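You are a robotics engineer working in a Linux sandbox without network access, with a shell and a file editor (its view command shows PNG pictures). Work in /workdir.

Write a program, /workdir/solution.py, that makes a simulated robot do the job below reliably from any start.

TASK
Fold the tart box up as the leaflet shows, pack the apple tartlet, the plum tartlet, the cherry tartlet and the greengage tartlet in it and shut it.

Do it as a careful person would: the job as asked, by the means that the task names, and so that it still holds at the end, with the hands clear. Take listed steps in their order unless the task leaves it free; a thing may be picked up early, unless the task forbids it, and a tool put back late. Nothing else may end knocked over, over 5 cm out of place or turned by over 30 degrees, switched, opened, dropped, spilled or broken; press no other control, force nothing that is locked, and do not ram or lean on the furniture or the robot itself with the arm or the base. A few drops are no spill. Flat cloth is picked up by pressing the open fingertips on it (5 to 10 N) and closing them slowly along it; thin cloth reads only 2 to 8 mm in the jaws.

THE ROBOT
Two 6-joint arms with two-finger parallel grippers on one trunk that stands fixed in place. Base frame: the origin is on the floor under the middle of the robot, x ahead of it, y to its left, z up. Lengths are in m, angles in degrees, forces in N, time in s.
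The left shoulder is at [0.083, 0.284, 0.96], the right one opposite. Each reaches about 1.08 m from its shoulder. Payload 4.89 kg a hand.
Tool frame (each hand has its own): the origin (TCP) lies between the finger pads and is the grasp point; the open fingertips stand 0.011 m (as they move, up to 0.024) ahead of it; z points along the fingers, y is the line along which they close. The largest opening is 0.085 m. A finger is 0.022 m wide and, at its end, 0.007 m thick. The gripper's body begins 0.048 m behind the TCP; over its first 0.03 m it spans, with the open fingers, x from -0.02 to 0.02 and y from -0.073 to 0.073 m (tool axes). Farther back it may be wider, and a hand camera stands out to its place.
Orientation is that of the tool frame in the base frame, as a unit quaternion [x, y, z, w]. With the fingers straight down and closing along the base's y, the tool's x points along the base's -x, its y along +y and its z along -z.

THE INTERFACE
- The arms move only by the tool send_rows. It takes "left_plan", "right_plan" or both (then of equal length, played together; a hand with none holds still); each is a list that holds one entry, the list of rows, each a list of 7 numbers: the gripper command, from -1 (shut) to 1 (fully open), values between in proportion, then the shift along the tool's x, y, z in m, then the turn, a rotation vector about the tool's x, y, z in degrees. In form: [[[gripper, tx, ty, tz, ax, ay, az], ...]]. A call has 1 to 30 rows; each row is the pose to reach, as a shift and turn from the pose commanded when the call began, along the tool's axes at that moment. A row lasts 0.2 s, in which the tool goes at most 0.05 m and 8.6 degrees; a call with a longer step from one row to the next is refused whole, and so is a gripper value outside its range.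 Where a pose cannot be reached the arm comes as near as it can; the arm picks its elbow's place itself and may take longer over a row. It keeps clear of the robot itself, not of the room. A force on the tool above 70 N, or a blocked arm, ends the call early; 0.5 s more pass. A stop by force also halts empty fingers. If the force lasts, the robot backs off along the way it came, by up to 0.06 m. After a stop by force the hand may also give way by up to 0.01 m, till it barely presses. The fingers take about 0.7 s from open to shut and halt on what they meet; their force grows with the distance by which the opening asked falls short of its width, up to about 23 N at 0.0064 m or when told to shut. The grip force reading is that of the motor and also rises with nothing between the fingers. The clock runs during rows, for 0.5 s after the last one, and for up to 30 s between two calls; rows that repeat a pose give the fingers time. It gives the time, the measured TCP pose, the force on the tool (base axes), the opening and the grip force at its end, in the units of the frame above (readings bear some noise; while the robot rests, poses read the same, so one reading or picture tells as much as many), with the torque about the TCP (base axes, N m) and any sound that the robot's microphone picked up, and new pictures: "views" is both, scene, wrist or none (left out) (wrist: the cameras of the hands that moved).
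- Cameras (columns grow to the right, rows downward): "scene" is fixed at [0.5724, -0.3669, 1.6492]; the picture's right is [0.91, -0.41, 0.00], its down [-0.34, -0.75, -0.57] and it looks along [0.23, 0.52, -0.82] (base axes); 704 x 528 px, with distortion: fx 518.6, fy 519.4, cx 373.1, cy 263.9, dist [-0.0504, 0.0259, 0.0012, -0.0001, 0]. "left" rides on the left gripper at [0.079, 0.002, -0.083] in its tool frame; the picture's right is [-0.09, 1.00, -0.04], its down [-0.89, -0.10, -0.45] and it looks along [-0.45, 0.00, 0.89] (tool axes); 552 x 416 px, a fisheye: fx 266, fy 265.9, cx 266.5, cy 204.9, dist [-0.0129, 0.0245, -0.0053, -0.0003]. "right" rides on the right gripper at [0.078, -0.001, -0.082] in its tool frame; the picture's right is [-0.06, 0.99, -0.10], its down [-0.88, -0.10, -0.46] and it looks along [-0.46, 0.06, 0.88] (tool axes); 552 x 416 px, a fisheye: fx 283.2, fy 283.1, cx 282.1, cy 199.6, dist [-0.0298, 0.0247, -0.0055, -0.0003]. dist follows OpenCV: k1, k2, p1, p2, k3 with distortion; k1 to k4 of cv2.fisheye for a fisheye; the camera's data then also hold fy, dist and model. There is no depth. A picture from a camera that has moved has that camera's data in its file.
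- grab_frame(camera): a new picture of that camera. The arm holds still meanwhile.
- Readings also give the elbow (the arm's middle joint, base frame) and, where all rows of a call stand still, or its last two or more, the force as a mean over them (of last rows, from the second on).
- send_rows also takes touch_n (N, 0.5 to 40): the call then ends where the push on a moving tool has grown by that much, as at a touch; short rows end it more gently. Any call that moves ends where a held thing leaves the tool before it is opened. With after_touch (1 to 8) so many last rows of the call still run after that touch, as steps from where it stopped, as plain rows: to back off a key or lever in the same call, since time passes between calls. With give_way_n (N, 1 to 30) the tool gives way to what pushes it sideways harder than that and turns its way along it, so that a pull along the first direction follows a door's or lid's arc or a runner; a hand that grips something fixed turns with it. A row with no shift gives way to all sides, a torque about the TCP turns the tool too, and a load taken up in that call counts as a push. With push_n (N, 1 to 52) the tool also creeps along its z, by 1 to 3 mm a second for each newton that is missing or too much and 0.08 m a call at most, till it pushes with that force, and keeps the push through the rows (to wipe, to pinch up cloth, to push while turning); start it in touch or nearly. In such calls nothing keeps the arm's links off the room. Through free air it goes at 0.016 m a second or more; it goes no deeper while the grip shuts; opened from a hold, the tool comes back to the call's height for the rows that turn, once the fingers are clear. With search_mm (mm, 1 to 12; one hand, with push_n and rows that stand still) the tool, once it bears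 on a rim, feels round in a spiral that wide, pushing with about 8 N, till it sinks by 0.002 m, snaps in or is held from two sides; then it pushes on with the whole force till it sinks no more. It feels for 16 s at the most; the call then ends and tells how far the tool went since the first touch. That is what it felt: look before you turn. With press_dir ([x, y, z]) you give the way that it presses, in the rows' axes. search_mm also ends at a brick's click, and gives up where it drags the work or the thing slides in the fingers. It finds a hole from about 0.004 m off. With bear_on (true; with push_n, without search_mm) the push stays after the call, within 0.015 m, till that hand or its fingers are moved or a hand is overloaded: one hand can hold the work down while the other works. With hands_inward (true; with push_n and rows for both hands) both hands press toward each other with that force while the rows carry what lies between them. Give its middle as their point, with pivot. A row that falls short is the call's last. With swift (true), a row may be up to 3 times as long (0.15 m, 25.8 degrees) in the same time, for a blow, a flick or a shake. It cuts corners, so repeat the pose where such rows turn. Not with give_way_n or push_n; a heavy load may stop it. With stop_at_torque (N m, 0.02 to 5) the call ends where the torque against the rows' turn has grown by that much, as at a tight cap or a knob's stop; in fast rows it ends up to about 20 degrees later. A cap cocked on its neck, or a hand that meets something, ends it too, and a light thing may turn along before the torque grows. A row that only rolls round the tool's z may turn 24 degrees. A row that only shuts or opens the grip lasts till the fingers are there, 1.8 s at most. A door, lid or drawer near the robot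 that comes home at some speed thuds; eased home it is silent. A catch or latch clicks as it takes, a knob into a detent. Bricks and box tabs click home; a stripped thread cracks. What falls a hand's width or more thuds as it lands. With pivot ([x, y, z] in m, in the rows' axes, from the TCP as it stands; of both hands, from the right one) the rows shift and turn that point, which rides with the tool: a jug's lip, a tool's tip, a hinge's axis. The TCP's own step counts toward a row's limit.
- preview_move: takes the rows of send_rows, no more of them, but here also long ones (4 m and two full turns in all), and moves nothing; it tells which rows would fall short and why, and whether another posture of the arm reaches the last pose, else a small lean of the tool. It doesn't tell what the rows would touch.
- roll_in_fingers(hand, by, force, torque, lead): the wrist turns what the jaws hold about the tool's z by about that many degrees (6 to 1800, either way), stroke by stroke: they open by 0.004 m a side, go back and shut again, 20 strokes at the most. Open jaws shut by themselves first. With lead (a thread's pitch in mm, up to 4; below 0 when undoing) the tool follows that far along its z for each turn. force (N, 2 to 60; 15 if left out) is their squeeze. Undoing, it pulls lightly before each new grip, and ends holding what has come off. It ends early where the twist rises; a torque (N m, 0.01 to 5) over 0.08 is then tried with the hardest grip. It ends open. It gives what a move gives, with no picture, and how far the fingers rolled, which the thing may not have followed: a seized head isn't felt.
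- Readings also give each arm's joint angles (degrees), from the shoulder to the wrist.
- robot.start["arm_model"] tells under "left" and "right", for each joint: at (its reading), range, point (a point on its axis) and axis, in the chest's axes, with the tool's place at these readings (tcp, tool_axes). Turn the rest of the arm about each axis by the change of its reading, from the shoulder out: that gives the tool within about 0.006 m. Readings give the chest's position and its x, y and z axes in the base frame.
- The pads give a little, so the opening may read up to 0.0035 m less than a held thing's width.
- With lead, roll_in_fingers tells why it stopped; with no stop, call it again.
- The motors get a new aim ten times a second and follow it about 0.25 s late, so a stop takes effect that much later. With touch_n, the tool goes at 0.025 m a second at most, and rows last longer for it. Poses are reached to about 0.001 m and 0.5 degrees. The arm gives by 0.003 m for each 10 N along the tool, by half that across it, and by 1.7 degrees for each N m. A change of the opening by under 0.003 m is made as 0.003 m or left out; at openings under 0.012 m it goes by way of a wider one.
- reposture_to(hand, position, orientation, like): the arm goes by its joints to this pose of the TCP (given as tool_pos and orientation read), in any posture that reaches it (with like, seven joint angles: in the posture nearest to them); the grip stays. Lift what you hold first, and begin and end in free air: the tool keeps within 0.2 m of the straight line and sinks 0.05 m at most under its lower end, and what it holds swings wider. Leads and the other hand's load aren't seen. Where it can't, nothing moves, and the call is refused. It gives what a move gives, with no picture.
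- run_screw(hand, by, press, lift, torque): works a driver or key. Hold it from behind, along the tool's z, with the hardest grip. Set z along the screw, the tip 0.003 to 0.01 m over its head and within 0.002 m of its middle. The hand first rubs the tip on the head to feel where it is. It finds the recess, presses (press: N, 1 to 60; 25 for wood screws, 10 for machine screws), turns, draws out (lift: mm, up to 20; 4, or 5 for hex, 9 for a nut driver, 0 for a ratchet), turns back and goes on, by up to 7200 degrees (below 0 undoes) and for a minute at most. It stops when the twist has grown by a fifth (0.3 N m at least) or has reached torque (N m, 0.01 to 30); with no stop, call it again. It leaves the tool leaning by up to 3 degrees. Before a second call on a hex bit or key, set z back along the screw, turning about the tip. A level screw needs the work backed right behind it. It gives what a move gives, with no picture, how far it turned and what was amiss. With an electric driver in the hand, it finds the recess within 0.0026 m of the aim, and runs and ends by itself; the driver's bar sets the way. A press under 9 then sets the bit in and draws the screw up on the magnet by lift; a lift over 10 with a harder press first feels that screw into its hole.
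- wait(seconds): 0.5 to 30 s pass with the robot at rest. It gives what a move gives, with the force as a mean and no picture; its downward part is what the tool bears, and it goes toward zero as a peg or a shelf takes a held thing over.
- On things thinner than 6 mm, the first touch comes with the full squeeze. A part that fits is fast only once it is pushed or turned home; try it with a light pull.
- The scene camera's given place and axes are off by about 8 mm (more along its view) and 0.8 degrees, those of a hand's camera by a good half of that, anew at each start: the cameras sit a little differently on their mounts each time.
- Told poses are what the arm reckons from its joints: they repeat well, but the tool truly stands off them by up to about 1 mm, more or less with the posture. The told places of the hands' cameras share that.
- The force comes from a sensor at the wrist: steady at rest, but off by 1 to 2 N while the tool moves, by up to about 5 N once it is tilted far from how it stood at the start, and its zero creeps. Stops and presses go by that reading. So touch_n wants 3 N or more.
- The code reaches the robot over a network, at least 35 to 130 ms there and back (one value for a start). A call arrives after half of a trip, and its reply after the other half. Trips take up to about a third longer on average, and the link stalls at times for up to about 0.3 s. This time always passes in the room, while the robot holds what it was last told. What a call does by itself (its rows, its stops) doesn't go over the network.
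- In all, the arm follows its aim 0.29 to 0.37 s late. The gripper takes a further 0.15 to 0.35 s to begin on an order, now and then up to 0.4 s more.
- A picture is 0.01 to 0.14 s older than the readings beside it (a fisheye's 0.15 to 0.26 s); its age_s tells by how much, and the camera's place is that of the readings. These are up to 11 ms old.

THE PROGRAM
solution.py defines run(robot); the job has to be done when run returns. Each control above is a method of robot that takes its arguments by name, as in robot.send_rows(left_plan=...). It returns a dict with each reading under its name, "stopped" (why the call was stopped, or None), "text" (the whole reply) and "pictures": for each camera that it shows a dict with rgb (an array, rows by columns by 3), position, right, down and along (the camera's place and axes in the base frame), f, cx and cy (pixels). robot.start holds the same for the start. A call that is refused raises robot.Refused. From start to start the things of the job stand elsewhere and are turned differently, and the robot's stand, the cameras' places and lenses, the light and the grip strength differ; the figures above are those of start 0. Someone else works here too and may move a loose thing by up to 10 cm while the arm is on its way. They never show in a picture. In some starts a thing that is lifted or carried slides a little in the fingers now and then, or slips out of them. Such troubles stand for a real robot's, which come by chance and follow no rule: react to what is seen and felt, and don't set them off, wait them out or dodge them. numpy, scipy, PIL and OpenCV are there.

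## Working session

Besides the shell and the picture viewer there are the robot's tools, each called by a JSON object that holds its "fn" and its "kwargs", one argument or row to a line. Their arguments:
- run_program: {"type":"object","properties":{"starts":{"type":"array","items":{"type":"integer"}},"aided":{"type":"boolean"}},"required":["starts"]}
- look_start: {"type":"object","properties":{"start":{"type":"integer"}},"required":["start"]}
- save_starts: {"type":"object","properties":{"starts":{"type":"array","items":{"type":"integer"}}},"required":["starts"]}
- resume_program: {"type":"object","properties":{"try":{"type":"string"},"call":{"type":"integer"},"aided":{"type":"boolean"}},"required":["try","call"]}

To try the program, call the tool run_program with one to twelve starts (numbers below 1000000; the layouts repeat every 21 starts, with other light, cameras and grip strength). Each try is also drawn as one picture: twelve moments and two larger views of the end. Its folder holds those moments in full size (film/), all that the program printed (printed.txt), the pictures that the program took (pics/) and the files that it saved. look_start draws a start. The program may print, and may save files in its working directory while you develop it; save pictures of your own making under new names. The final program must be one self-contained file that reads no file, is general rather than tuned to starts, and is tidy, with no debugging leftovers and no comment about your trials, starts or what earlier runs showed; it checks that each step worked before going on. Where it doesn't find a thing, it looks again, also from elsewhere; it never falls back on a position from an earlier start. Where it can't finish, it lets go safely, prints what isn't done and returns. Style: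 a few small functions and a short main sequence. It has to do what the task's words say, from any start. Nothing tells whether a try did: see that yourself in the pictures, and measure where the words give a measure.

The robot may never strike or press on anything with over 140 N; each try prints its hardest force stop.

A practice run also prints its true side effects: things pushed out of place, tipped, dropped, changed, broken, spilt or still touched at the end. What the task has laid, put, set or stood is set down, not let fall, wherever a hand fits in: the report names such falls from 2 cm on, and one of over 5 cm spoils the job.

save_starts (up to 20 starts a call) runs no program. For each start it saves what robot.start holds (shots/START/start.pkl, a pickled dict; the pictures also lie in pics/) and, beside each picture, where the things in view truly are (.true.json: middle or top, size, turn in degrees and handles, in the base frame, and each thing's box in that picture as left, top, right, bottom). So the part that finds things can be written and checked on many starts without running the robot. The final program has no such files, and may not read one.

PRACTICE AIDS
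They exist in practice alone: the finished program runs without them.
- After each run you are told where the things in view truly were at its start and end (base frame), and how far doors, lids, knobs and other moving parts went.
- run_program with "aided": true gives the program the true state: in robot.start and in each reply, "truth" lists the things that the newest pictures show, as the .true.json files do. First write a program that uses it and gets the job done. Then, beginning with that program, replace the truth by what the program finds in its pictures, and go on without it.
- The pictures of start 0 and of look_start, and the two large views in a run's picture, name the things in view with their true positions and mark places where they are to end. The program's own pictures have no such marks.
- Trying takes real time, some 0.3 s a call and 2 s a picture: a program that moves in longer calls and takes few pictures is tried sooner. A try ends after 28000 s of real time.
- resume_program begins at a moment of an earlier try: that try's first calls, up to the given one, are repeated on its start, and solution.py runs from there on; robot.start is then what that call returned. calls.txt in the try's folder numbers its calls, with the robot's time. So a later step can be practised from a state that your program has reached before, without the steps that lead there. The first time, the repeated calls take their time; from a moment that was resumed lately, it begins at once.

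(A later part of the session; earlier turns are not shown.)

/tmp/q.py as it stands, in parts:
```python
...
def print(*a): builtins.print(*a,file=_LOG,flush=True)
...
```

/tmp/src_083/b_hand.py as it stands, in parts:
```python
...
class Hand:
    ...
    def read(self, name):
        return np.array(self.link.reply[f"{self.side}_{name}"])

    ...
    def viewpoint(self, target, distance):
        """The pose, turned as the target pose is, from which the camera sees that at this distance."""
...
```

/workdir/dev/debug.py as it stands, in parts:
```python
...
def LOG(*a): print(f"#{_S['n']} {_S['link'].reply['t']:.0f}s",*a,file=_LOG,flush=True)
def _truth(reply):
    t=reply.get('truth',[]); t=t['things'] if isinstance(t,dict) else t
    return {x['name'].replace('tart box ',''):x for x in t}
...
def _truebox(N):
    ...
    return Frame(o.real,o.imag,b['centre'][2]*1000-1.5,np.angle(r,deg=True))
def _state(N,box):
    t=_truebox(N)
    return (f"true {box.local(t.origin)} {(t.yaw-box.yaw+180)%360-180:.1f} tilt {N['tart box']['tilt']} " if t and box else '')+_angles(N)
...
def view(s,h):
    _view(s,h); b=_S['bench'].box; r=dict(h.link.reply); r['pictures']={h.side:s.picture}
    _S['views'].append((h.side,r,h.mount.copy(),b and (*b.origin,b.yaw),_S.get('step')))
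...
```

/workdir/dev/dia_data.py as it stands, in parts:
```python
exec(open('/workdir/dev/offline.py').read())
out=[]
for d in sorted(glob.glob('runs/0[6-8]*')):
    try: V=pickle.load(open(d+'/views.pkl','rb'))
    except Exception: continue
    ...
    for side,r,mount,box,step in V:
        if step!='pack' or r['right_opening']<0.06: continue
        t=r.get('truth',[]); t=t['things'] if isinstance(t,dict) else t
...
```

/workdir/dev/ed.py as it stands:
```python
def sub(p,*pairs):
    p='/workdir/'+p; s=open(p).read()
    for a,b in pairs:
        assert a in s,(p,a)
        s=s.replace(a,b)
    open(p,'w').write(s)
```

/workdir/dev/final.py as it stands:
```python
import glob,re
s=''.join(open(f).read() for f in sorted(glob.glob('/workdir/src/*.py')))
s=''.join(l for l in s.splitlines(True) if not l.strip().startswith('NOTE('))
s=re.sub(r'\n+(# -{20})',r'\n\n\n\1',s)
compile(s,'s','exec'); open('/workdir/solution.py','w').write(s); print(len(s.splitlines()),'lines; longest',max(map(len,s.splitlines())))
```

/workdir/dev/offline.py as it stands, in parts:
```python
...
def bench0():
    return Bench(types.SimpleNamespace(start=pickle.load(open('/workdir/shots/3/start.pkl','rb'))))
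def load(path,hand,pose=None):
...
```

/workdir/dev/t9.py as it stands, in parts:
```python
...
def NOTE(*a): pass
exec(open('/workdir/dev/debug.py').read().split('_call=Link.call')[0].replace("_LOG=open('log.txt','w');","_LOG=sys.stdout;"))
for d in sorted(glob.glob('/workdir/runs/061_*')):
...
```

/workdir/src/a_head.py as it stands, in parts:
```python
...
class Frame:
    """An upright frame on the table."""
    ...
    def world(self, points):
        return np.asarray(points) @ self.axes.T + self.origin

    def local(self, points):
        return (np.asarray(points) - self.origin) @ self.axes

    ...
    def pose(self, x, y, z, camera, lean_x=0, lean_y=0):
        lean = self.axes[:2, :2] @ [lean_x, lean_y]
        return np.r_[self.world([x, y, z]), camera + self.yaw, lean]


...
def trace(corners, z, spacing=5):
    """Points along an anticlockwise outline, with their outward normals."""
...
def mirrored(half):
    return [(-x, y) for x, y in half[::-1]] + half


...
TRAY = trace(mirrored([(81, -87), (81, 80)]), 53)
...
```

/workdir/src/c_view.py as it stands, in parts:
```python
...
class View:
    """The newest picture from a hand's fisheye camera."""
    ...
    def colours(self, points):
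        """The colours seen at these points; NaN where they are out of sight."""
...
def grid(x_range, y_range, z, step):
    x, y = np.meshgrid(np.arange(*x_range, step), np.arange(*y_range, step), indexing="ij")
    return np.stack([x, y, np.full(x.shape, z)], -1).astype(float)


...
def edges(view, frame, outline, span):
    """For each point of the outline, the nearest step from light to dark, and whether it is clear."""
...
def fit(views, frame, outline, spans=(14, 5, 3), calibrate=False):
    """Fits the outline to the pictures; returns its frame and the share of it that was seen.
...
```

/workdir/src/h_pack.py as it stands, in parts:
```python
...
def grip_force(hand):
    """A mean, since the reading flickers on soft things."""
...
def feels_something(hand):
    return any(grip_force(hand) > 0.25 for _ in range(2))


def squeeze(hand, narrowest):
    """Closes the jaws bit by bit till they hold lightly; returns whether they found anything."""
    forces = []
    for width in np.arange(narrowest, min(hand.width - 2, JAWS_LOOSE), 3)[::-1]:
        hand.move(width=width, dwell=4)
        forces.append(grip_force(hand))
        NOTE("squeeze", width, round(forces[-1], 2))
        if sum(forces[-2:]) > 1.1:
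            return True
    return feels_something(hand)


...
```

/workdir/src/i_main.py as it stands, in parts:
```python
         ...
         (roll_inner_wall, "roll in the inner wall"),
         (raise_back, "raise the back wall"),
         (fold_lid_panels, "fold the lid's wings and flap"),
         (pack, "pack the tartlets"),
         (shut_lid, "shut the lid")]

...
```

View /workdir/runs/085_start100/film.png

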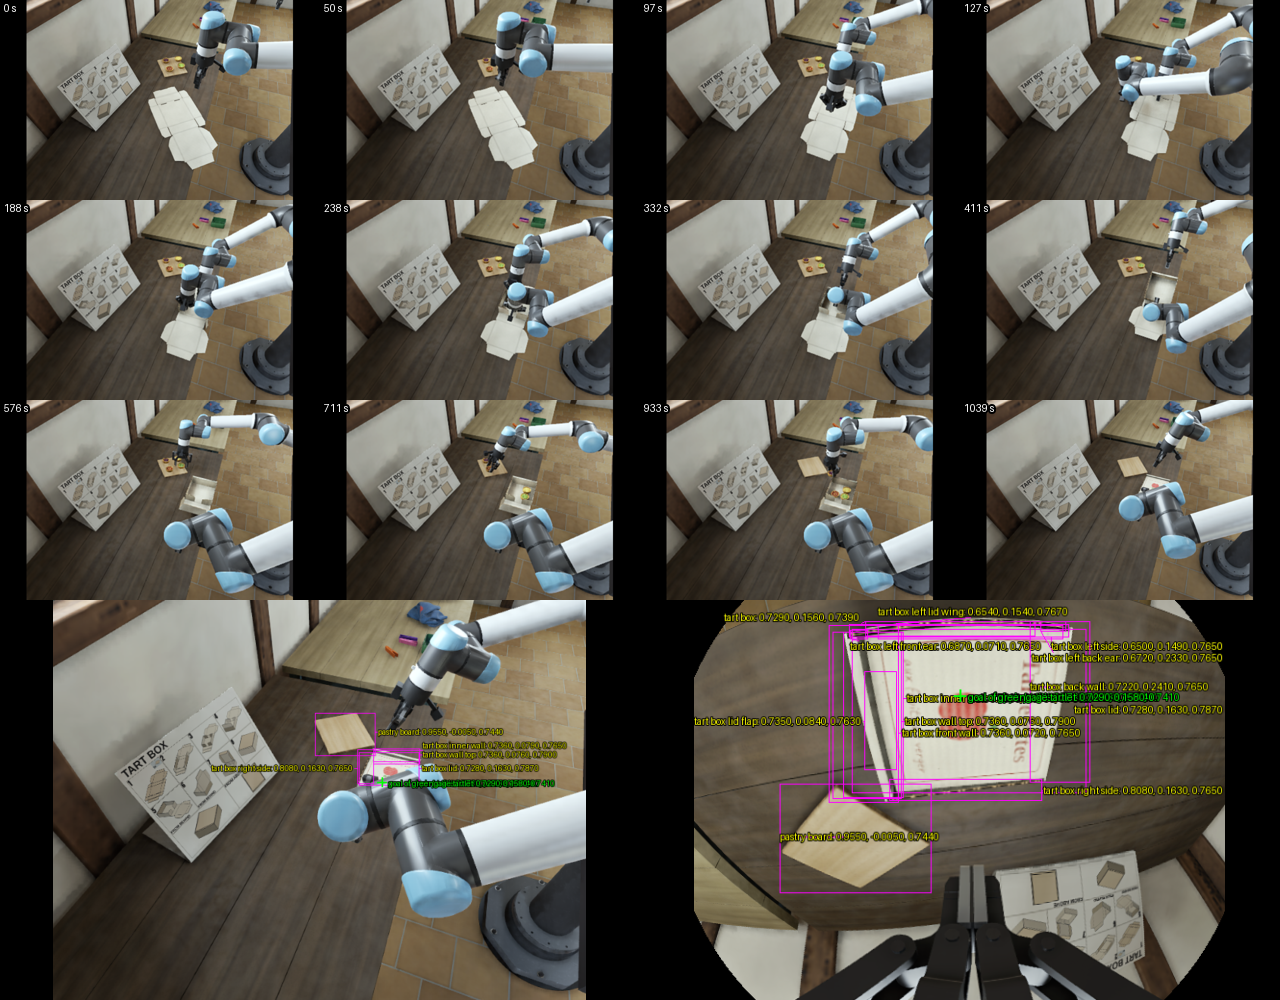

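```bash
cd /workdir && awk '/done fold_lid_panels/{f=1} f' runs/085_start96/log.txt | grep -v " round " | tail -52 | head -36 | cut -c1-170; echo; grep " round " runs/085_start96/log.txt | tail -16 | cut -c1-100; echo; for d in runs/085*; do python - $d <<'E'
import sys
o=[]
for l in open(sys.argv[1]+'/log.txt'):
    p=l.split()
    if ' rim ' in l: D=float(p[-1])
    elif ' squeeze ' in l and D-float(p[3])<0 and float(p[4])>0.15: o.append((D-float(p[3]),p[4]))
print(sys.argv[1],o)
E
done
```

```text
#251 671s grip [1020.6 -125.9  759.3   24.   -20.1   -8.9] [ 50.8 198.   21.4  28.5]
#257 696s locate [744.6  70.8 739.8] -6.0 moved [-0.2 -0.1] -0.0 share 0.44 
#258 702s grip [ 989.7 -171.6  759.    27.   -10.7   -5.4] [ 20.4 198.   27.   38.5]
#259 713s rim [0. 1. 0.] 55.0
#264 721s squeeze 60.0 0.23
#267 726s squeeze 57.0 0.2
#270 730s squeeze 54.0 0.07
#273 734s squeeze 51.0 0.57
#276 739s squeeze 48.0 1.97
#276 739s grip [780.1 102.3 750.   39.   -9.3  -7.6] [  2.    4.3 327.2  21. ]
#280 749s carried r cmd [32. 35. 73.] meas [32.2 35.1 72.6] F [ 0.5 -0.4 -0.7] w 47.6 grip 1.7 
#284 756s set r cmd [32.  35.   9.7] meas [32.2 34.7  9.6] F [-0.1  0.3 -0.1] w 47.6 
#289 769s locate [744.4  70.9 739.8] -6.0 moved [-0.1  0.1] -0.0 share 0.57 
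#290 775s grip [1061.9 -213.6  759.6   27.   -24.9  -12.7] [198. 198.  20.  48.]
#291 786s rim [1. 0. 0.] 55.0
#296 794s squeeze 60.0 0.2
#299 798s squeeze 57.0 0.03
#302 802s squeeze 54.0 0.13
#305 806s squeeze 51.0 0.23
#308 811s squeeze 48.0 2.2
#308 811s grip [ 914.7 -171.1  759.6  111.    10.   -26.1] [198.  198.   20.8 218.2]
#312 820s carried r cmd [ 194.7 -222.9   32. ] meas [ 194.5 -223.3   31.7] F [ 0.5 -1.4 -3.5] w 46.199999999999996 grip 1.7 
#316 826s set r cmd [ 194.7 -222.9   19.3] meas [ 194.5 -223.3   20.1] F [-0.1 -1.5 -1. ] w 46.9 
#320 836s locate [744.5  70.7 739.8] -6.0 moved [ 0.1 -0.2] -0.0 share 0.6 
#321 842s grip [ 914.3 -173.2  759.   123.     6.5  -10.1] [198.  198.   30.5 233.5]
#322 850s rim [0. 0. 0.] 55.5
#327 859s squeeze 60.5 0.1
#330 863s squeeze 57.5 0.6
#333 867s squeeze 54.5 0.57
#333 867s grip [773.3  38.5 750.  309.   -7.6   9.3] [  4.8   7.1 294.  152.7]
#338 882s carried r cmd [ 32. -29.  73.] meas [ 31.8 -29.1  73.1] F [ 0.4 -0.2  1.5] w 54.4 grip 0.0 
#345 891s squeeze 51.5 0.13
#353 903s locate [744.4  70.9 739.8] -6.0 moved [-0.1  0.2] 0.1 share 0.62 
#354 909s grip [ 916.8 -169.7  759.   120.     6.   -10.4] [198.  198.   29.1 227.2]
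#355 918s rim [0. 0. 0.] 55.5
#360 926s squeeze 60.5 0.1

#290 775s  round 1.1 [ 344.2 -251.6   30. ]
#291 786s  round 2.6 [ 341.7 -250.7   32. ]
#320 836s  round 3.7 [-29. -26.  23.]
#320 836s  round 3.2 [32. 34. 23.]
#320 836s  round 2.6 [-30.  35.  23.]
#321 842s  round 1.9 [ 195.8 -225.7   30. ]
#322 850s  round 2.2 [ 196.4 -225.7   32. ]
#353 903s  round 3.6 [-29. -26.  23.]
#353 903s  round 3.2 [32. 34. 23.]
#353 903s  round 2.6 [-29.  35.  23.]
#354 909s  round 1.9 [ 197.6 -222.4   30. ]
#355 918s  round 2.3 [ 197.3 -222.6   32. ]
#382 968s  round 3.7 [-29. -26.  23.]
#382 968s  round 3.2 [32. 34. 23.]
#382 968s  round 2.6 [ 32. -28.  23.]
#382 968s  round 2.6 [-29.  35.  23.]

runs/085_start100 []
runs/085_start101 []
runs/085_start88 [(-11.0, '0.17'), (-2.0, '0.23'), (-8.0, '0.23'), (-5.0, '0.17')]
runs/085_start92 []
runs/085_start93 [(-2.0, '0.17')]
runs/085_start94 []
runs/085_start95 []
runs/085_start96 [(-2.0, '0.23'), (-2.0, '0.2'), (-5.0, '0.23'), (-2.0, '0.2'), (-5.0, '0.2'), (-2.0, '0.6')]
runs/085_start97 []
runs/085_start98 []
runs/085_start99 []
```

```bash
cd /workdir && python - <<'E'
exec(open('/workdir/dev/ed.py').read())
sub('src/h_pack.py',('if sum(forces[-2:]) > 1.1:','if sum(forces[-2:]) > (1.1 if width < narrowest + 4 else 2.5):'),('grip_force(hand) > 0.25 for','grip_force(hand) > 0.3 for'))
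E
sed -n '/^def grip_force/,/^def carry/p' src/h_pack.py; for d in runs/085*; do echo "$d $(grep ' locate ' $d/log.txt | sed -E 's/.*share ([0-9.]+).*/\1/' | tr '\n' ' ')"; done; ls runs/085_start96/pics | grep png | tail -24 | tr '\n' ' '
```

```text
def grip_force(hand):
    """A mean, since the reading flickers on soft things."""
    readings = [hand.read("gripper_force")]
    for _ in range(2):
        hand.wait(0.5)
        readings.append(hand.read("gripper_force"))
    return np.mean(readings)


def feels_something(hand):
    return any(grip_force(hand) > 0.3 for _ in range(2))


def squeeze(hand, narrowest):
    """Closes the jaws bit by bit till they hold lightly; returns whether they found anything."""
    forces = []
    for width in np.arange(narrowest, min(hand.width - 2, JAWS_LOOSE), 3)[::-1]:
        hand.move(width=width, dwell=4)
        forces.append(grip_force(hand))
        NOTE("squeeze", width, round(forces[-1], 2))
        if sum(forces[-2:]) > (1.1 if width < narrowest + 4 else 2.5):
            return True
    return feels_something(hand)


def holds(hand):
    """Whether the tartlet is still in the jaws; a grip that has slackened is made good."""
    return feels_something(hand) or squeeze(hand, hand.width - 3)


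def release(hand, width):
    hand.move(width=width, dwell=3)
    hand.move(shifted(hand.pose, -25 * hand.axes[:, 2]), step=8)
    hand.move(raised(hand.pose, 70))


def take(bench, top, others):
    """Grips a tartlet after a last look at it; returns the hand's lean, or None if it holds nothing."""
    hand = bench.right
    grip = choose_grip(bench, top, others, range(12, 47, 2) if off_box(bench.box, top) else [12], JAWS_OPEN)
    view = hand.look(raised(grip, 80), raised(grip, 36), width=JAWS_OPEN)
    seen = find_tartlets(view, around(top, 50))
    if seen and np.linalg.norm(seen[0] - top) < 10:
        middle, diameter = fit_rim(view, seen[0])
        NOTE("rim", middle - seen[0], diameter)
        grip = shifted(grip, middle - top)
        hand.move(raised(grip, 20), step=10)
        if hand.move(grip, step=2.5, touch_n=4) and squeeze(hand, diameter - DEEPEST_SQUEEZE):
            return np.linalg.norm(grip[4:])
    release(hand, JAWS_OPEN)
    return None


def carry(bench, grip, others):
runs/085_start100 0.76 1.0 1.0 0.7 1.0 1.0 1.0 0.97 0.96 1.0 0.83 0.71 0.78 0.73 0.8 0.81 0.82 0.78 0.59 
runs/085_start101 1.0 1.0 0.77 1.0 1.0 1.0 0.95 0.96 1.0 0.96 0.97 0.95 0.94 0.97 0.97 
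runs/085_start88 1.0 1.0 0.76 1.0 1.0 1.0 0.96 0.96 1.0 0.93 0.94 0.96 0.96 0.81 0.94 
runs/085_start92 0.9 1.0 1.0 0.75 1.0 1.0 1.0 0.94 0.94 1.0 0.94 0.95 0.96 0.94 0.93 0.93 
runs/085_start93 1.0 1.0 0.77 1.0 1.0 1.0 0.94 0.96 0.96 1.0 0.95 0.82 0.89 0.94 0.79 0.95 0.93 
runs/085_start94 0.95 1.0 0.66 0.76 0.84 1.0 0.97 0.98 1.0 0.87 0.83 0.91 0.87 0.84 0.91 0.97 
runs/085_start95 1.0 0.92 0.59 1.0 1.0 0.71 1.0 1.0 1.0 0.94 0.93 1.0 0.92 0.95 0.92 0.95 0.96 0.92 0.92 
runs/085_start96 1.0 0.68 0.78 1.0 1.0 0.97 0.98 1.0 0.64 0.54 0.56 0.44 0.57 0.6 0.62 0.53 0.63 
runs/085_start97 1.0 0.62 0.74 1.0 1.0 0.66 0.77 1.0 1.0 0.95 0.98 1.0 0.86 0.89 0.8 0.79 0.88 0.85 0.97 
runs/085_start98 0.71 0.95 0.64 0.72 0.77 1.0 0.96 0.88 0.99 0.74 0.83 0.69 0.75 0.83 0.89 
runs/085_start99 0.92 1.0 0.68 0.79 1.0 1.0 0.71 0.36 0.97 0.81 0.63 0.75 0.53 0.82 0.59 0.55 
231_right.png 260_right.png 261_right.png 262_right.png 293_right.png 294_right.png 295_right.png 299_right.png 301_right.png 302_right.png 303_right.png 333_right.png 334_right.png 335_right.png 337_right.png 367_right.png 368_right.png 369_right.png 401_right.png 402_right.png 403_right.png 431_right.png 433_right.png 450_right.png 
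```

```bash
cd /workdir && cat > /tmp/tr.py <<'E'
exec(open('/workdir/dev/offline.py').read())
T=[]
for d in sorted(glob.glob('runs/08[015]*')):
    V=pickle.load(open(d+'/views.pkl','rb')); S=[]
    for side,r,mount,box,step in V:
        if step not in('raise_back','pack','shut_lid') or side!='right' or r['right_opening']>0.01: continue
        b=bench0(); b.link.reply=r; h=b.right; h.mount=mount; h.width=0; v=View(h); B=Frame(*box)
        if np.linalg.norm(h.viewpoint(B.pose(0,-10,50,270,0,-10),210)[:3]-h.tip)>25: continue
        f,s=fit([v],B,TRAY); S.append(round(float(s),2))
        if len(S)==5: T.append((s,d,v,f))
    print(d[5:],S)
T.sort(key=lambda t:t[0]); tiles=[]
for s,d,v,f in T[:4]:
    im=np.nan_to_num(v.colours(f.world(grid((-110,110),(-110,110),53,0.6))))[...,::-1].astype(np.uint8).copy()
    P,c=edges(v,f,TRAY,3)
    for p,k in zip(f.local(P),c): cv2.circle(im,(int((p[1]+110)/.6),int((p[0]+110)/.6)),1,(0,255,0) if k else (0,0,255),-1)
    cv2.putText(im,f'{d[5:]} {s:.2f}',(2,14),0,.5,(255,0,0)); tiles.append(im)
cv2.imwrite('/tmp/t.png',np.hstack(tiles))
E
python /tmp/tr.py
```

```text
080_start22 [0.96, 0.97, 0.96, 0.97, 0.94, 0.97, 0.96, 0.97]
080_start25 [0.96, 0.97, 0.74, 0.87, 0.96, 0.85, 0.96, 0.94]
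080_start26 [0.85, 0.73, 0.95, 0.89, 0.95, 0.95, 0.97, 0.96, 0.96, 0.95, 0.92, 0.96, 0.87]
080_start27 [0.97, 0.97, 0.97, 0.97, 0.97, 0.98, 0.97, 0.98]
080_start28 [0.95, 0.72, 0.69, 0.72, 0.67, 0.66, 0.73, 0.72, 0.73]
080_start30 [0.94, 0.91, 0.78, 0.72, 0.66, 0.79, 0.74, 0.8, 0.91]
080_start31 [0.98, 0.96, 0.8, 0.8, 0.83, 0.81, 0.86, 0.84, 0.98]
080_start32 [0.99, 0.96, 0.63, 0.6, 0.68, 0.64, 0.61, 0.57, 0.66, 0.59]
080_start33 [0.98, 0.97, 0.97, 0.94, 0.97, 0.96, 0.94, 0.96, 0.96, 0.93]
080_start35 [0.97, 0.97, 0.97, 0.96, 0.97, 0.97, 0.97, 0.98, 0.96]
080_start38 [1.0, 0.96, 0.99, 0.99, 0.99, 0.96, 0.98, 0.99]
080_start40 [0.95, 0.95, 0.93, 0.94, 0.93, 0.96, 0.95, 0.95]Traceback (most recent call last):
  File "/tmp/tr.py", line 4, in <module>
    V=pickle.load(open(d+'/views.pkl','rb')); S=[]
                  ~~~~^^^^^^^^^^^^^^^^^^^^^
FileNotFoundError: [Errno 2] No such file or directory: 'runs/081_start41/views.pkl'
```

View /tmp/t.png

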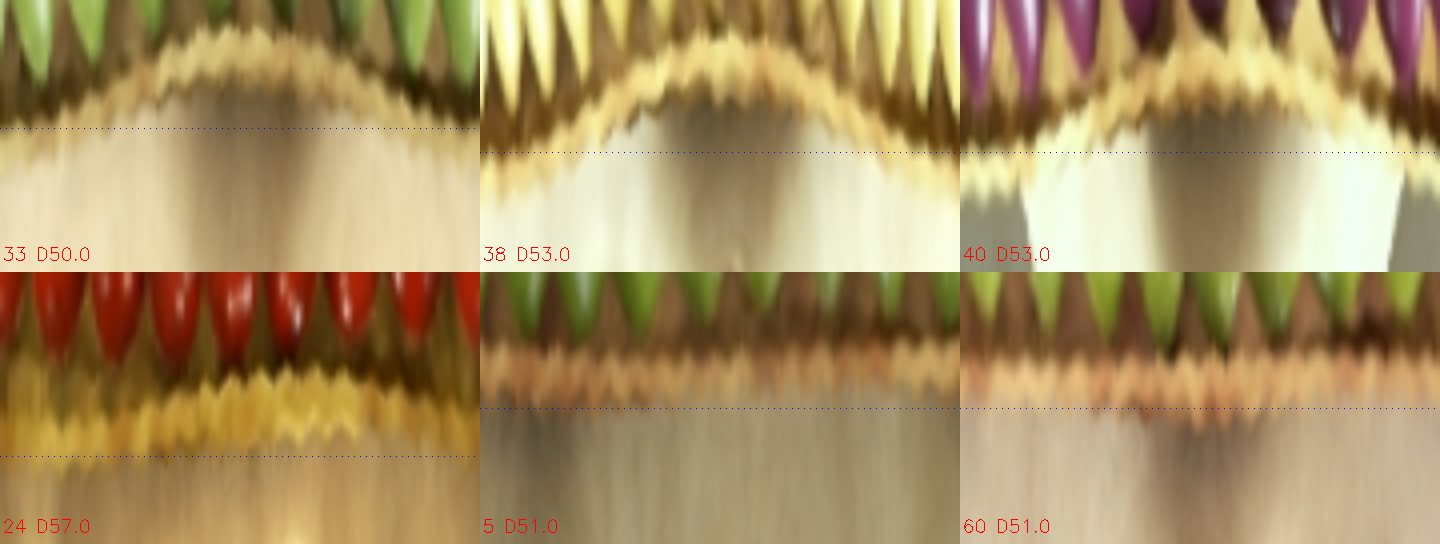

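```bash
cd /workdir && sed -i 's/08\[015\]/08[05]/' /tmp/tr.py && python /tmp/tr.py | grep 085
```

```text
085_start100 [0.97, 0.96, 0.83, 0.71, 0.78, 0.73, 0.8, 0.81, 0.82, 0.78, 0.6]
085_start101 [0.95, 0.96, 0.96, 0.97, 0.95, 0.94, 0.97, 0.97]
085_start88 [0.96, 0.96, 0.93, 0.94, 0.96, 0.96, 0.81, 0.94]
085_start92 [0.94, 0.94, 0.94, 0.95, 0.96, 0.94, 0.93, 0.93]
085_start93 [0.94, 0.96, 0.96, 0.95, 0.82, 0.89, 0.94, 0.79, 0.95, 0.93]
085_start94 [0.97, 0.98, 0.87, 0.83, 0.91, 0.87, 0.84, 0.91, 0.97]
085_start95 [0.94, 0.93, 0.92, 0.95, 0.92, 0.95, 0.96, 0.92, 0.92]
085_start96 [0.97, 0.98, 0.65, 0.54, 0.58, 0.49, 0.53, 0.62, 0.6, 0.55, 0.61]
085_start97 [0.95, 0.98, 0.86, 0.89, 0.8, 0.79, 0.88, 0.85, 0.97]
085_start98 [0.96, 0.88, 0.68, 0.83, 0.67, 0.75, 0.83, 0.89]
085_start99 [0.71, 0.68, 0.37, 0.27, 0.34, 0.44, 0.44, 0.57, 0.58]
```

View /tmp/t.png

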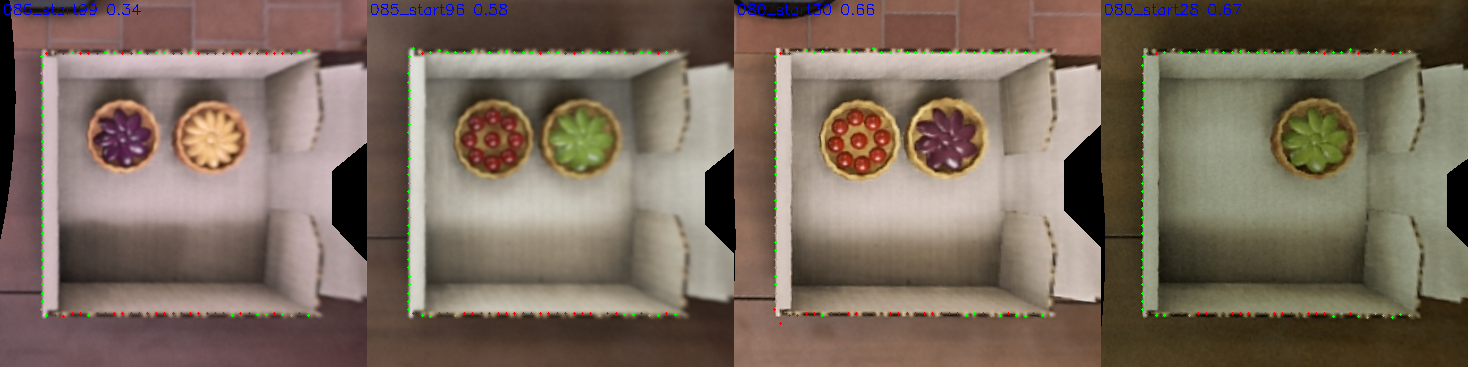

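```bash
cd /workdir && cat > /tmp/tr2.py <<'E'
exec(open('/workdir/dev/offline.py').read())
src=open('dev/debug.py').read(); exec(src[src.index('def _truth'):src.index('def _state')])
DATA=[]
for d in sorted(glob.glob('runs/08[05]*')+glob.glob('runs/07[5-9]*')):
    try: V=pickle.load(open(d+'/views.pkl','rb'))
    except Exception: continue
    for side,r,mount,box,step in V:
        if step not in('raise_back','pack','shut_lid') or side!='right' or r['right_opening']>0.01: continue
        b=bench0(); b.link.reply=r; h=b.right; h.mount=mount; h.width=0; v=View(h); B=Frame(*box)
        if np.linalg.norm(h.viewpoint(B.pose(0,-10,50,270,0,-10),210)[:3]-h.tip)>25: continue
        DATA.append((d[5:],v,B,_truebox(_truth(r))))
print(len(DATA))
def make(mode,k):
    def edges(view, frame, outline, span):
        offsets = np.arange(-span - 3, span + 3.1, 0.25)
        lines = frame.world(outline[0][:, None] + offsets[:, None] * outline[1][:, None])
        c=view.colours(lines)
        grey = ((c.min(-1) if mode=='minch' else c.mean(-1)) + 8) ** 1.5
        fall = np.nan_to_num(-gaussian_filter1d(grey, 4, axis=1, order=1))[:, 12:-12]
        rows, at = np.arange(len(fall)), fall.argmax(1) + 12
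        a,b=grey[rows, at - 12],grey[rows, at + 12]
        if mode in('dark','minch'): b=np.minimum(b,grey[rows,at+5])
        return lines[rows, at], (a > k * b) & (np.abs(offsets[at]) < span)
    return edges
for mode,k in (('old',1.5),('old',1.25),('dark',1.5),('dark',1.35),('minch',1.5)):
    edges=make(mode,k); S=[];E=[];F=[]
    for i,(d,v,B,t) in enumerate(DATA):
        f,s=fit([v],B,TRAY); S.append(s)
        if t: E.append([*t.local(f.origin)[:2],f.yaw-t.yaw])
        if i%3==0:
            g,s2=fit([v],B.at(*[(30,0,0),(0,30,0),(-25,-25,0),(50,10,15)][i//3%4]),TRAY)
            if np.linalg.norm(g.origin-f.origin)>4: F.append(s2)
    E=np.array(E); print(mode,k,'share',np.percentile(S,[0,2,10,50]).round(2),'err',E.mean(0).round(2),E.std(0).round(2),np.abs(E).max(0).round(1),'false',np.percentile(F,[50,90,100]).round(2))
E
time python /tmp/tr2.py
```

```text
225
old 1.5 share [0.27 0.47 0.66 0.94] err [-0.05 -1.39  0.01] [0.51 0.76 0.2 ] [1.3 4.2 0.4] false [0.26 0.51 0.64]
old 1.25 share [0.27 0.5  0.65 0.95] err [-0.05 -1.39  0.01] [0.52 0.75 0.2 ] [1.3 4.2 0.4] false [0.29 0.58 0.79]
dark 1.5 share [0.29 0.47 0.65 0.95] err [-0.06 -1.39  0.01] [0.52 0.75 0.2 ] [1.3 4.2 0.4] false [0.26 0.55 0.64]
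dark 1.35 share [0.29 0.49 0.65 0.95] err [-0.05 -1.39  0.01] [0.52 0.75 0.2 ] [1.3 4.2 0.4] false [0.28 0.6  0.73]
minch 1.5 share [0.18 0.24 0.47 0.87] err [-0.03 -1.47  0.02] [0.48 0.74 0.19] [1.3 4.3 0.4] false [0.26 0.5  0.63]
real	1m11.320s
user	1m9.653s
sys	0m1.623s
```

```bash
cd /workdir && sed -n '1,/^print(len(DATA))/p' /tmp/tr2.py > /tmp/tr3.py && cat >> /tmp/tr3.py <<'E'
for x,y in ((81,-87),(80,-87),(79.5,-86),(79,-86),(78.5,-85.5)):
    TRAY = trace(mirrored([(x, y), (x, 80)]), 53); S=[];E=[];F=[]
    for i,(d,v,B,t) in enumerate(DATA):
        f,s=fit([v],B,TRAY); S.append(s)
        if t: E.append([*t.local(f.origin)[:2],f.yaw-t.yaw])
        if i%3==0:
            g,s2=fit([v],B.at(*[(30,0,0),(0,30,0),(-25,-25,0),(50,10,15)][i//3%4]),TRAY)
            if np.linalg.norm(g.origin-f.origin)>4: F.append(s2)
    E=np.array(E); print(x,y,'share',np.percentile(S,[0,2,10,50]).round(2),'err',E.mean(0).round(2),np.median(E,0).round(2),E.std(0).round(2),E.min(0).round(1),E.max(0).round(1),'false',np.percentile(F,[50,90,100]).round(2))
E
time python /tmp/tr3.py; grep -n "TRAY" src/*.py
```

```text
225
81 -87 share [0.27 0.47 0.66 0.94] err [-0.05 -1.39  0.01] [ 0.02 -1.51 -0.03] [0.51 0.76 0.2 ] [-1.3 -4.2 -0.3] [1.  0.1 0.4] false [0.26 0.51 0.64]
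80 -87 share [0.88 0.9  0.93 0.96] err [-0.1  -0.62 -0.07] [-0.06 -0.58 -0.08] [0.5  0.65 0.19] [-1.6 -3.3 -0.4] [1.  0.9 0.3] false [0.26 0.58 0.68]
79.5 -86 share [0.87 0.9  0.93 0.97] err [-0.11 -1.13 -0.05] [-0.06 -1.09 -0.06] [0.5  0.66 0.19] [-1.6 -3.8 -0.4] [1.  0.3 0.3] false [0.27 0.59 0.65]
79 -86 share [0.85 0.9  0.93 0.97] err [-0.08 -0.65 -0.05] [-0.02 -0.58 -0.06] [0.51 0.67 0.19] [-1.6 -3.3 -0.4] [1.  0.8 0.3] false [0.27 0.59 0.66]
78.5 -85.5 share [0.86 0.89 0.93 0.97] err [-0.06 -0.64 -0.05] [-0.   -0.59 -0.06] [0.5  0.68 0.19] [-1.5 -3.4 -0.4] [1.  0.8 0.3] false [0.27 0.59 0.67]
src/a_head.py:96:TRAY = trace(mirrored([(81, -87), (81, 80)]), 53)
src/d_plan.py:55:    return bench.room.clearance(places[0][:, None] + places[1][:, None] * (TRAY[0, :, :2] @ [1, 1j])).min(1)
src/g_lid.py:17:    return bench.locate(bench.right, TRAY, bench.box.pose(0, -10, 50, 270, 0, -10), 210)
real	1m6.752s
user	1m4.975s
sys	0m1.752s
```

```bash
cd /workdir && python - <<'E'
exec(open('/workdir/dev/ed.py').read())
sub('src/a_head.py',('[(81, -87), (81, 80)]','[(79.5, -86), (79.5, 80)]'))
E
python dev/final.py && cp solution.py /tmp/final_086.py && rm -rf /tmp/src_086 && cp -r src /tmp/src_086 && grep -n -E "NOTE|open\(|pickle|truth|print\(" solution.py
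```

```text
1258 lines; longest 120
1233:        print(f"The {hand.side} hand could not draw back: {trouble}")
1256:            print(f"Stopped: {trouble}. Not done: {', '.join(name for _, name in STEPS[index:])}.")
1258:    print("The box is folded, packed and shut.")
```

{"fn": "run_program", "kwargs": {
  "starts": [102,103,104,105,106,107,108,109,110,111,112]
}}

```text
start 102: the program ran to its end; ended at 928 s after 371 calls; force stops 0; side effects: none; picture: runs/086_start102/film.png
truly, at the start (base frame, m): tart box middle [0.752, 0.286, 0.748], turned 42.0 degrees; apple tartlet middle [0.822, 0.003, 0.768], turned -9.0 degrees; tart box inside top [0.75, 0.287, 0.749], turned 42.0 degrees; plum tartlet middle [0.804, -0.1, 0.768], turned 17.0 degrees; cherry tartlet middle [0.872, -0.044, 0.768], turned 166.0 degrees; greengage tartlet middle [0.735, -0.055, 0.768], turned 50.0 degrees; pastry board middle [0.822, -0.057, 0.752], turned 128.0 degrees; tart box lid middle [0.608, 0.445, 0.748], turned to -0.0 degrees (shut 90.0, open 0.0); tart box back wall middle [0.678, 0.367, 0.748], turned to -0.0 degrees (shut 90.0, open 0.0); tart box left lid wing middle [0.536, 0.384, 0.748], turned to 0.0 degrees (shut 90.0, open 0.0); tart box right lid wing middle [0.676, 0.51, 0.748], turned to 0.0 degrees (shut 90.0, open 0.0); tart box left back ear middle [0.601, 0.297, 0.748], turned to 0.0 degrees (shut 90.0, open 0.0); tart box right back ear middle [0.756, 0.437, 0.748], turned to 0.0 degrees (shut 90.0, open 0.0); tart box lid flap middle [0.542, 0.519, 0.748], turned to 0.0 degrees (shut 90.0, open 0.0); tart box left side middle [0.674, 0.216, 0.748], turned to -0.0 degrees (shut 90.0, open 0.0); tart box right side middle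 [0.829, 0.356, 0.748], turned to -0.0 degrees (shut 90.0, open 0.0)
truly, at the end (base frame, m): tart box middle [0.699, 0.167, 0.748], turned 5.0 degrees; apple tartlet middle [0.727, 0.203, 0.76], turned -138.0 degrees; tart box inside top [0.699, 0.169, 0.749], turned 5.0 degrees; cherry tartlet middle [0.732, 0.14, 0.76], turned 1.0 degrees; tart box lid middle [0.699, 0.174, 0.795], turned to 94.7 degrees (shut 90.0, open 0.0); tart box wall top middle [0.707, 0.086, 0.798], turned to 92.5 degrees (shut 90.0, open 0.0); tart box inner wall middle [0.706, 0.09, 0.773], turned to 86.7 degrees (shut 90.0, open 0.0); tart box lid flap middle [0.706, 0.095, 0.771], turned to 85.0 degrees (shut 90.0, open 0.0); tart box right lid wing middle [0.774, 0.179, 0.775], turned to 88.0 degrees (shut 90.0, open 0.0); tart box front wall middle [0.707, 0.083, 0.773], turned to 89.5 degrees (shut 90.0, open 0.0); tart box right side middle [0.778, 0.174, 0.773], turned to 89.7 degrees (shut 90.0, open 0.0); tart box left front ear middle [0.657, 0.082, 0.773], turned to 89.6 degrees (shut 90.0, open 0.0); tart box left lid wing middle [0.624, 0.165, 0.775], turned to 88.8 degrees (shut 90.0, open 0.0); tart box left side middle [0.621, 0.16, 0.773], turned to 90.0 degrees (shut 90.0, open 0.0); tart box right back ear middle [0.742, 0.252, 0.773], turned to 89.5 degrees (shut 90.0, open 0.0); tart box back wall middle [0.691, 0.252, 0.773], turned to 87.7 degrees (shut 90.0, open 0.0)
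truly, parts that move: tart box lid turns from 90 (shut) to 0 (open) degrees: -0 at the start, -0.5 to 94.7 on the way, 94.7 at the end; tart box back wall turns from 90 (shut) to 0 (open) degrees: -0 at the start, -0.1 to 90.5 on the way, 87.7 at the end; tart box left lid wing turns from 90 (shut) to 0 (open) degrees: 0 at the start, -0.7 to 151.4 on the way, 88.8 at the end; tart box right lid wing turns from 90 (shut) to 0 (open) degrees: 0 at the start, 0 to 149.8 on the way, 88 at the end; tart box left back ear turns from 90 (shut) to 0 (open) degrees: 0 at the start, -39.1 to 146.3 on the way, 89.5 at the end; tart box right back ear turns from 90 (shut) to 0 (open) degrees: 0 at the start, -26.6 to 147.5 on the way, 89.5 at the end; tart box lid flap turns from 90 (shut) to 0 (open) degrees: 0 at the start, 0 to 117.3 on the way, 85 at the end; tart box left side turns from 90 (shut) to 0 (open) degrees: -0 at the start, -0.1 to 149.5 on the way, 90 at the end
The box is folded, packed and shut.

start 103: the program ran to its end; ended at 879 s after 345 calls; force stops 0; side effects: none; picture: runs/086_start103/film.png
truly, at the start (base frame, m): tart box middle [0.741, 0.286, 0.739], turned 17.0 degrees; apple tartlet middle [0.809, -0.114, 0.76], turned 117.0 degrees; tart box inside top [0.741, 0.287, 0.74], turned 17.0 degrees; plum tartlet middle [0.887, -0.179, 0.76], turned 127.0 degrees; cherry tartlet middle [0.759, -0.194, 0.76], turned 177.0 degrees; greengage tartlet middle [0.845, -0.242, 0.76], turned 52.0 degrees; tart box left side middle [0.641, 0.255, 0.739], turned to -0.0 degrees (shut 90.0, open 0.0); tart box left front ear middle [0.674, 0.15, 0.739], turned to -0.0 degrees (shut 90.0, open 0.0); tart box left back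 ear middle [0.609, 0.359, 0.739], turned to 0.0 degrees (shut 90.0, open 0.0); tart box front wall middle [0.774, 0.181, 0.739], turned to -0.0 degrees (shut 90.0, open 0.0); tart box wall top middle [0.782, 0.153, 0.739], turned to -0.0 degrees (shut 90.0, open 0.0); tart box back wall middle [0.709, 0.391, 0.739], turned to -0.0 degrees (shut 90.0, open 0.0); tart box inner wall middle [0.791, 0.126, 0.739], turned to -0.0 degrees (shut 90.0, open 0.0); pastry board middle [0.813, -0.163, 0.744], turned 57.0 degrees; tart box left lid wing middle [0.587, 0.466, 0.739], turned to 0.0 degrees (shut 90.0, open 0.0); tart box right side middle [0.841, 0.317, 0.739], turned to -0.0 degrees (shut 90.0, open 0.0)
truly, at the end (base frame, m): tart box middle [0.715, 0.123, 0.739], turned 4.0 degrees; tart box inside top [0.715, 0.125, 0.74], turned 4.0 degrees; plum tartlet middle [0.749, 0.098, 0.751], turned -78.0 degrees; tart box lid middle [0.715, 0.13, 0.787], turned to 94.7 degrees (shut 90.0, open 0.0); tart box wall top middle [0.721, 0.042, 0.79], turned to 92.4 degrees (shut 90.0, open 0.0); tart box inner wall middle [0.721, 0.046, 0.764], turned to 86.8 degrees (shut 90.0, open 0.0); tart box right lid wing middle [0.79, 0.133, 0.767], turned to 88.0 degrees (shut 90.0, open 0.0); tart box lid flap middle [0.721, 0.051, 0.762], turned to 85.0 degrees (shut 90.0, open 0.0); tart box front wall middle [0.722, 0.039, 0.765], turned to 89.5 degrees (shut 90.0, open 0.0); tart box right front ear middle [0.771, 0.046, 0.765], turned to 89.6 degrees (shut 90.0, open 0.0); tart box right side middle [0.794, 0.129, 0.765], turned to 89.7 degrees (shut 90.0, open 0.0); tart box left front ear middle [0.672, 0.039, 0.765], turned to 89.6 degrees (shut 90.0, open 0.0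); tart box left lid wing middle [0.64, 0.122, 0.767], turned to 88.3 degrees (shut 90.0, open 0.0); tart box left side middle [0.636, 0.117, 0.765], turned to 89.7 degrees (shut 90.0, open 0.0); tart box right back ear middle [0.76, 0.207, 0.765], turned to 89.5 degrees (shut 90.0, open 0.0); tart box back wall middle [0.709, 0.208, 0.765], turned to 87.7 degrees (shut 90.0, open 0.0)
truly, parts that move: tart box left side turns from 90 (shut) to 0 (open) degrees: -0 at the start, -0 to 150.5 on the way, 89.7 at the end; tart box left front ear turns from 90 (shut) to 0 (open) degrees: -0 at the start, -43.5 to 145.4 on the way, 89.6 at the end; tart box left back ear turns from 90 (shut) to 0 (open) degrees: 0 at the start, -43.5 to 148 on the way, 89.5 at the end; tart box front wall turns from 90 (shut) to 0 (open) degrees: -0 at the start, -0 to 90.5 on the way, 89.5 at the end; tart box wall top turns from 90 (shut) to 0 (open) degrees: -0 at the start, -0 to 93.8 on the way, 92.4 at the end; tart box back wall turns from 90 (shut) to 0 (open) degrees: -0 at the start, -0.2 to 90.5 on the way, 87.7 at the end; tart box inner wall turns from 90 (shut) to 0 (open) degrees: -0 at the start, -0 to 127.6 on the way, 86.8 at the end; tart box left lid wing turns from 90 (shut) to 0 (open) degrees: 0 at the start, 0 to 151.1 on the way, 88.3 at the end
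The box is folded, packed and shut.

start 104: the program ran to its end; ended at 839 s after 332 calls; force stops 0; side effects: none; picture: runs/086_start104/film.png
truly, at the start (base frame, m): tart box middle [0.731, 0.066, 0.738], turned -4.0 degrees; apple tartlet middle [0.937, -0.122, 0.759], turned -64.0 degrees; tart box inside top [0.731, 0.067, 0.74], turned -4.0 degrees; plum tartlet middle [0.986, -0.196, 0.759], turned -150.0 degrees; cherry tartlet middle [0.833, -0.216, 0.759], turned 175.0 degrees; greengage tartlet middle [0.887, -0.285, 0.759], turned -118.0 degrees; tart box left side middle [0.627, 0.072, 0.738], turned to -0.0 degrees (shut 90.0, open 0.0); tart box left back ear middle [0.634, 0.181, 0.738], turned to 0.0 degrees (shut 90.0, open 0.0); tart box left front ear middle [0.619, -0.037, 0.738], turned to -0.0 degrees (shut 90.0, open 0.0); tart box inner wall middle [0.72, -0.101, 0.738], turned to 0.0 degrees (shut 90.0, open 0.0); tart box left lid wing middle [0.651, 0.289, 0.738], turned to 0.0 degrees (shut 90.0, open 0.0); tart box back wall middle [0.738, 0.175, 0.738], turned to -0.0 degrees (shut 90.0, open 0.0); tart box wall top middle [0.722, -0.073, 0.738], turned to -0.0 degrees (shut 90.0, open 0.0); tart box front wall middle [0.724, -0.044, 0.738], turned to -0.0 degrees (shut 90.0, open 0.0); tart box lid middle [0.745, 0.279, 0.738], turned to 0.0 degrees (shut 90.0, open 0.0); pastry board middle [0.908, -0.203, 0.743], turned 130.0 degrees
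truly, at the end (base frame, m): tart box middle [0.718, 0.067, 0.738], turned 0.0 degrees; tart box inside top [0.718, 0.069, 0.74], turned 0.0 degrees; tart box lid middle [0.718, 0.074, 0.787], turned to 94.0 degrees (shut 90.0, open 0.0); tart box wall top middle [0.718, -0.014, 0.789], turned to 91.6 degrees (shut 90.0, open 0.0); tart box lid flap middle [0.718, -0.006, 0.764], turned to 85.8 degrees (shut 90.0, open 0.0); tart box right lid wing middle [0.793, 0.072, 0.767], turned to 88.6 degrees (shut 90.0, open 0.0); tart box inner wall middle [0.718, -0.01, 0.764], turned to 87.6 degrees (shut 90.0, open 0.0); tart box front wall middle [0.718, -0.017, 0.764], turned to 89.4 degrees (shut 90.0, open 0.0); tart box right side middle [0.797, 0.067, 0.764], turned to 89.6 degrees (shut 90.0, open 0.0); tart box left front ear middle [0.668, -0.014, 0.764], turned to 89.6 degrees (shut 90.0, open 0.0); tart box left lid wing middle [0.643, 0.071, 0.767], turned to 89.7 degrees (shut 90.0, open 0.0); tart box left side middle [0.639, 0.067, 0.764], turned to 89.6 degrees (shut 90.0, open 0.0); tart box right back ear middle [0.768, 0.148, 0.764], turned to 89.4 degrees (shut 90.0, open 0.0); tart box back wall middle [0.718, 0.152, 0.764], turned to 87.6 degrees (shut 90.0, open 0.0); tart box left back ear middle [0.667, 0.148, 0.764], turned to 89.4 degrees (shut 90.0, open 0.0); pastry board middle [0.908, -0.203, 0.743], turned 130.0 degrees
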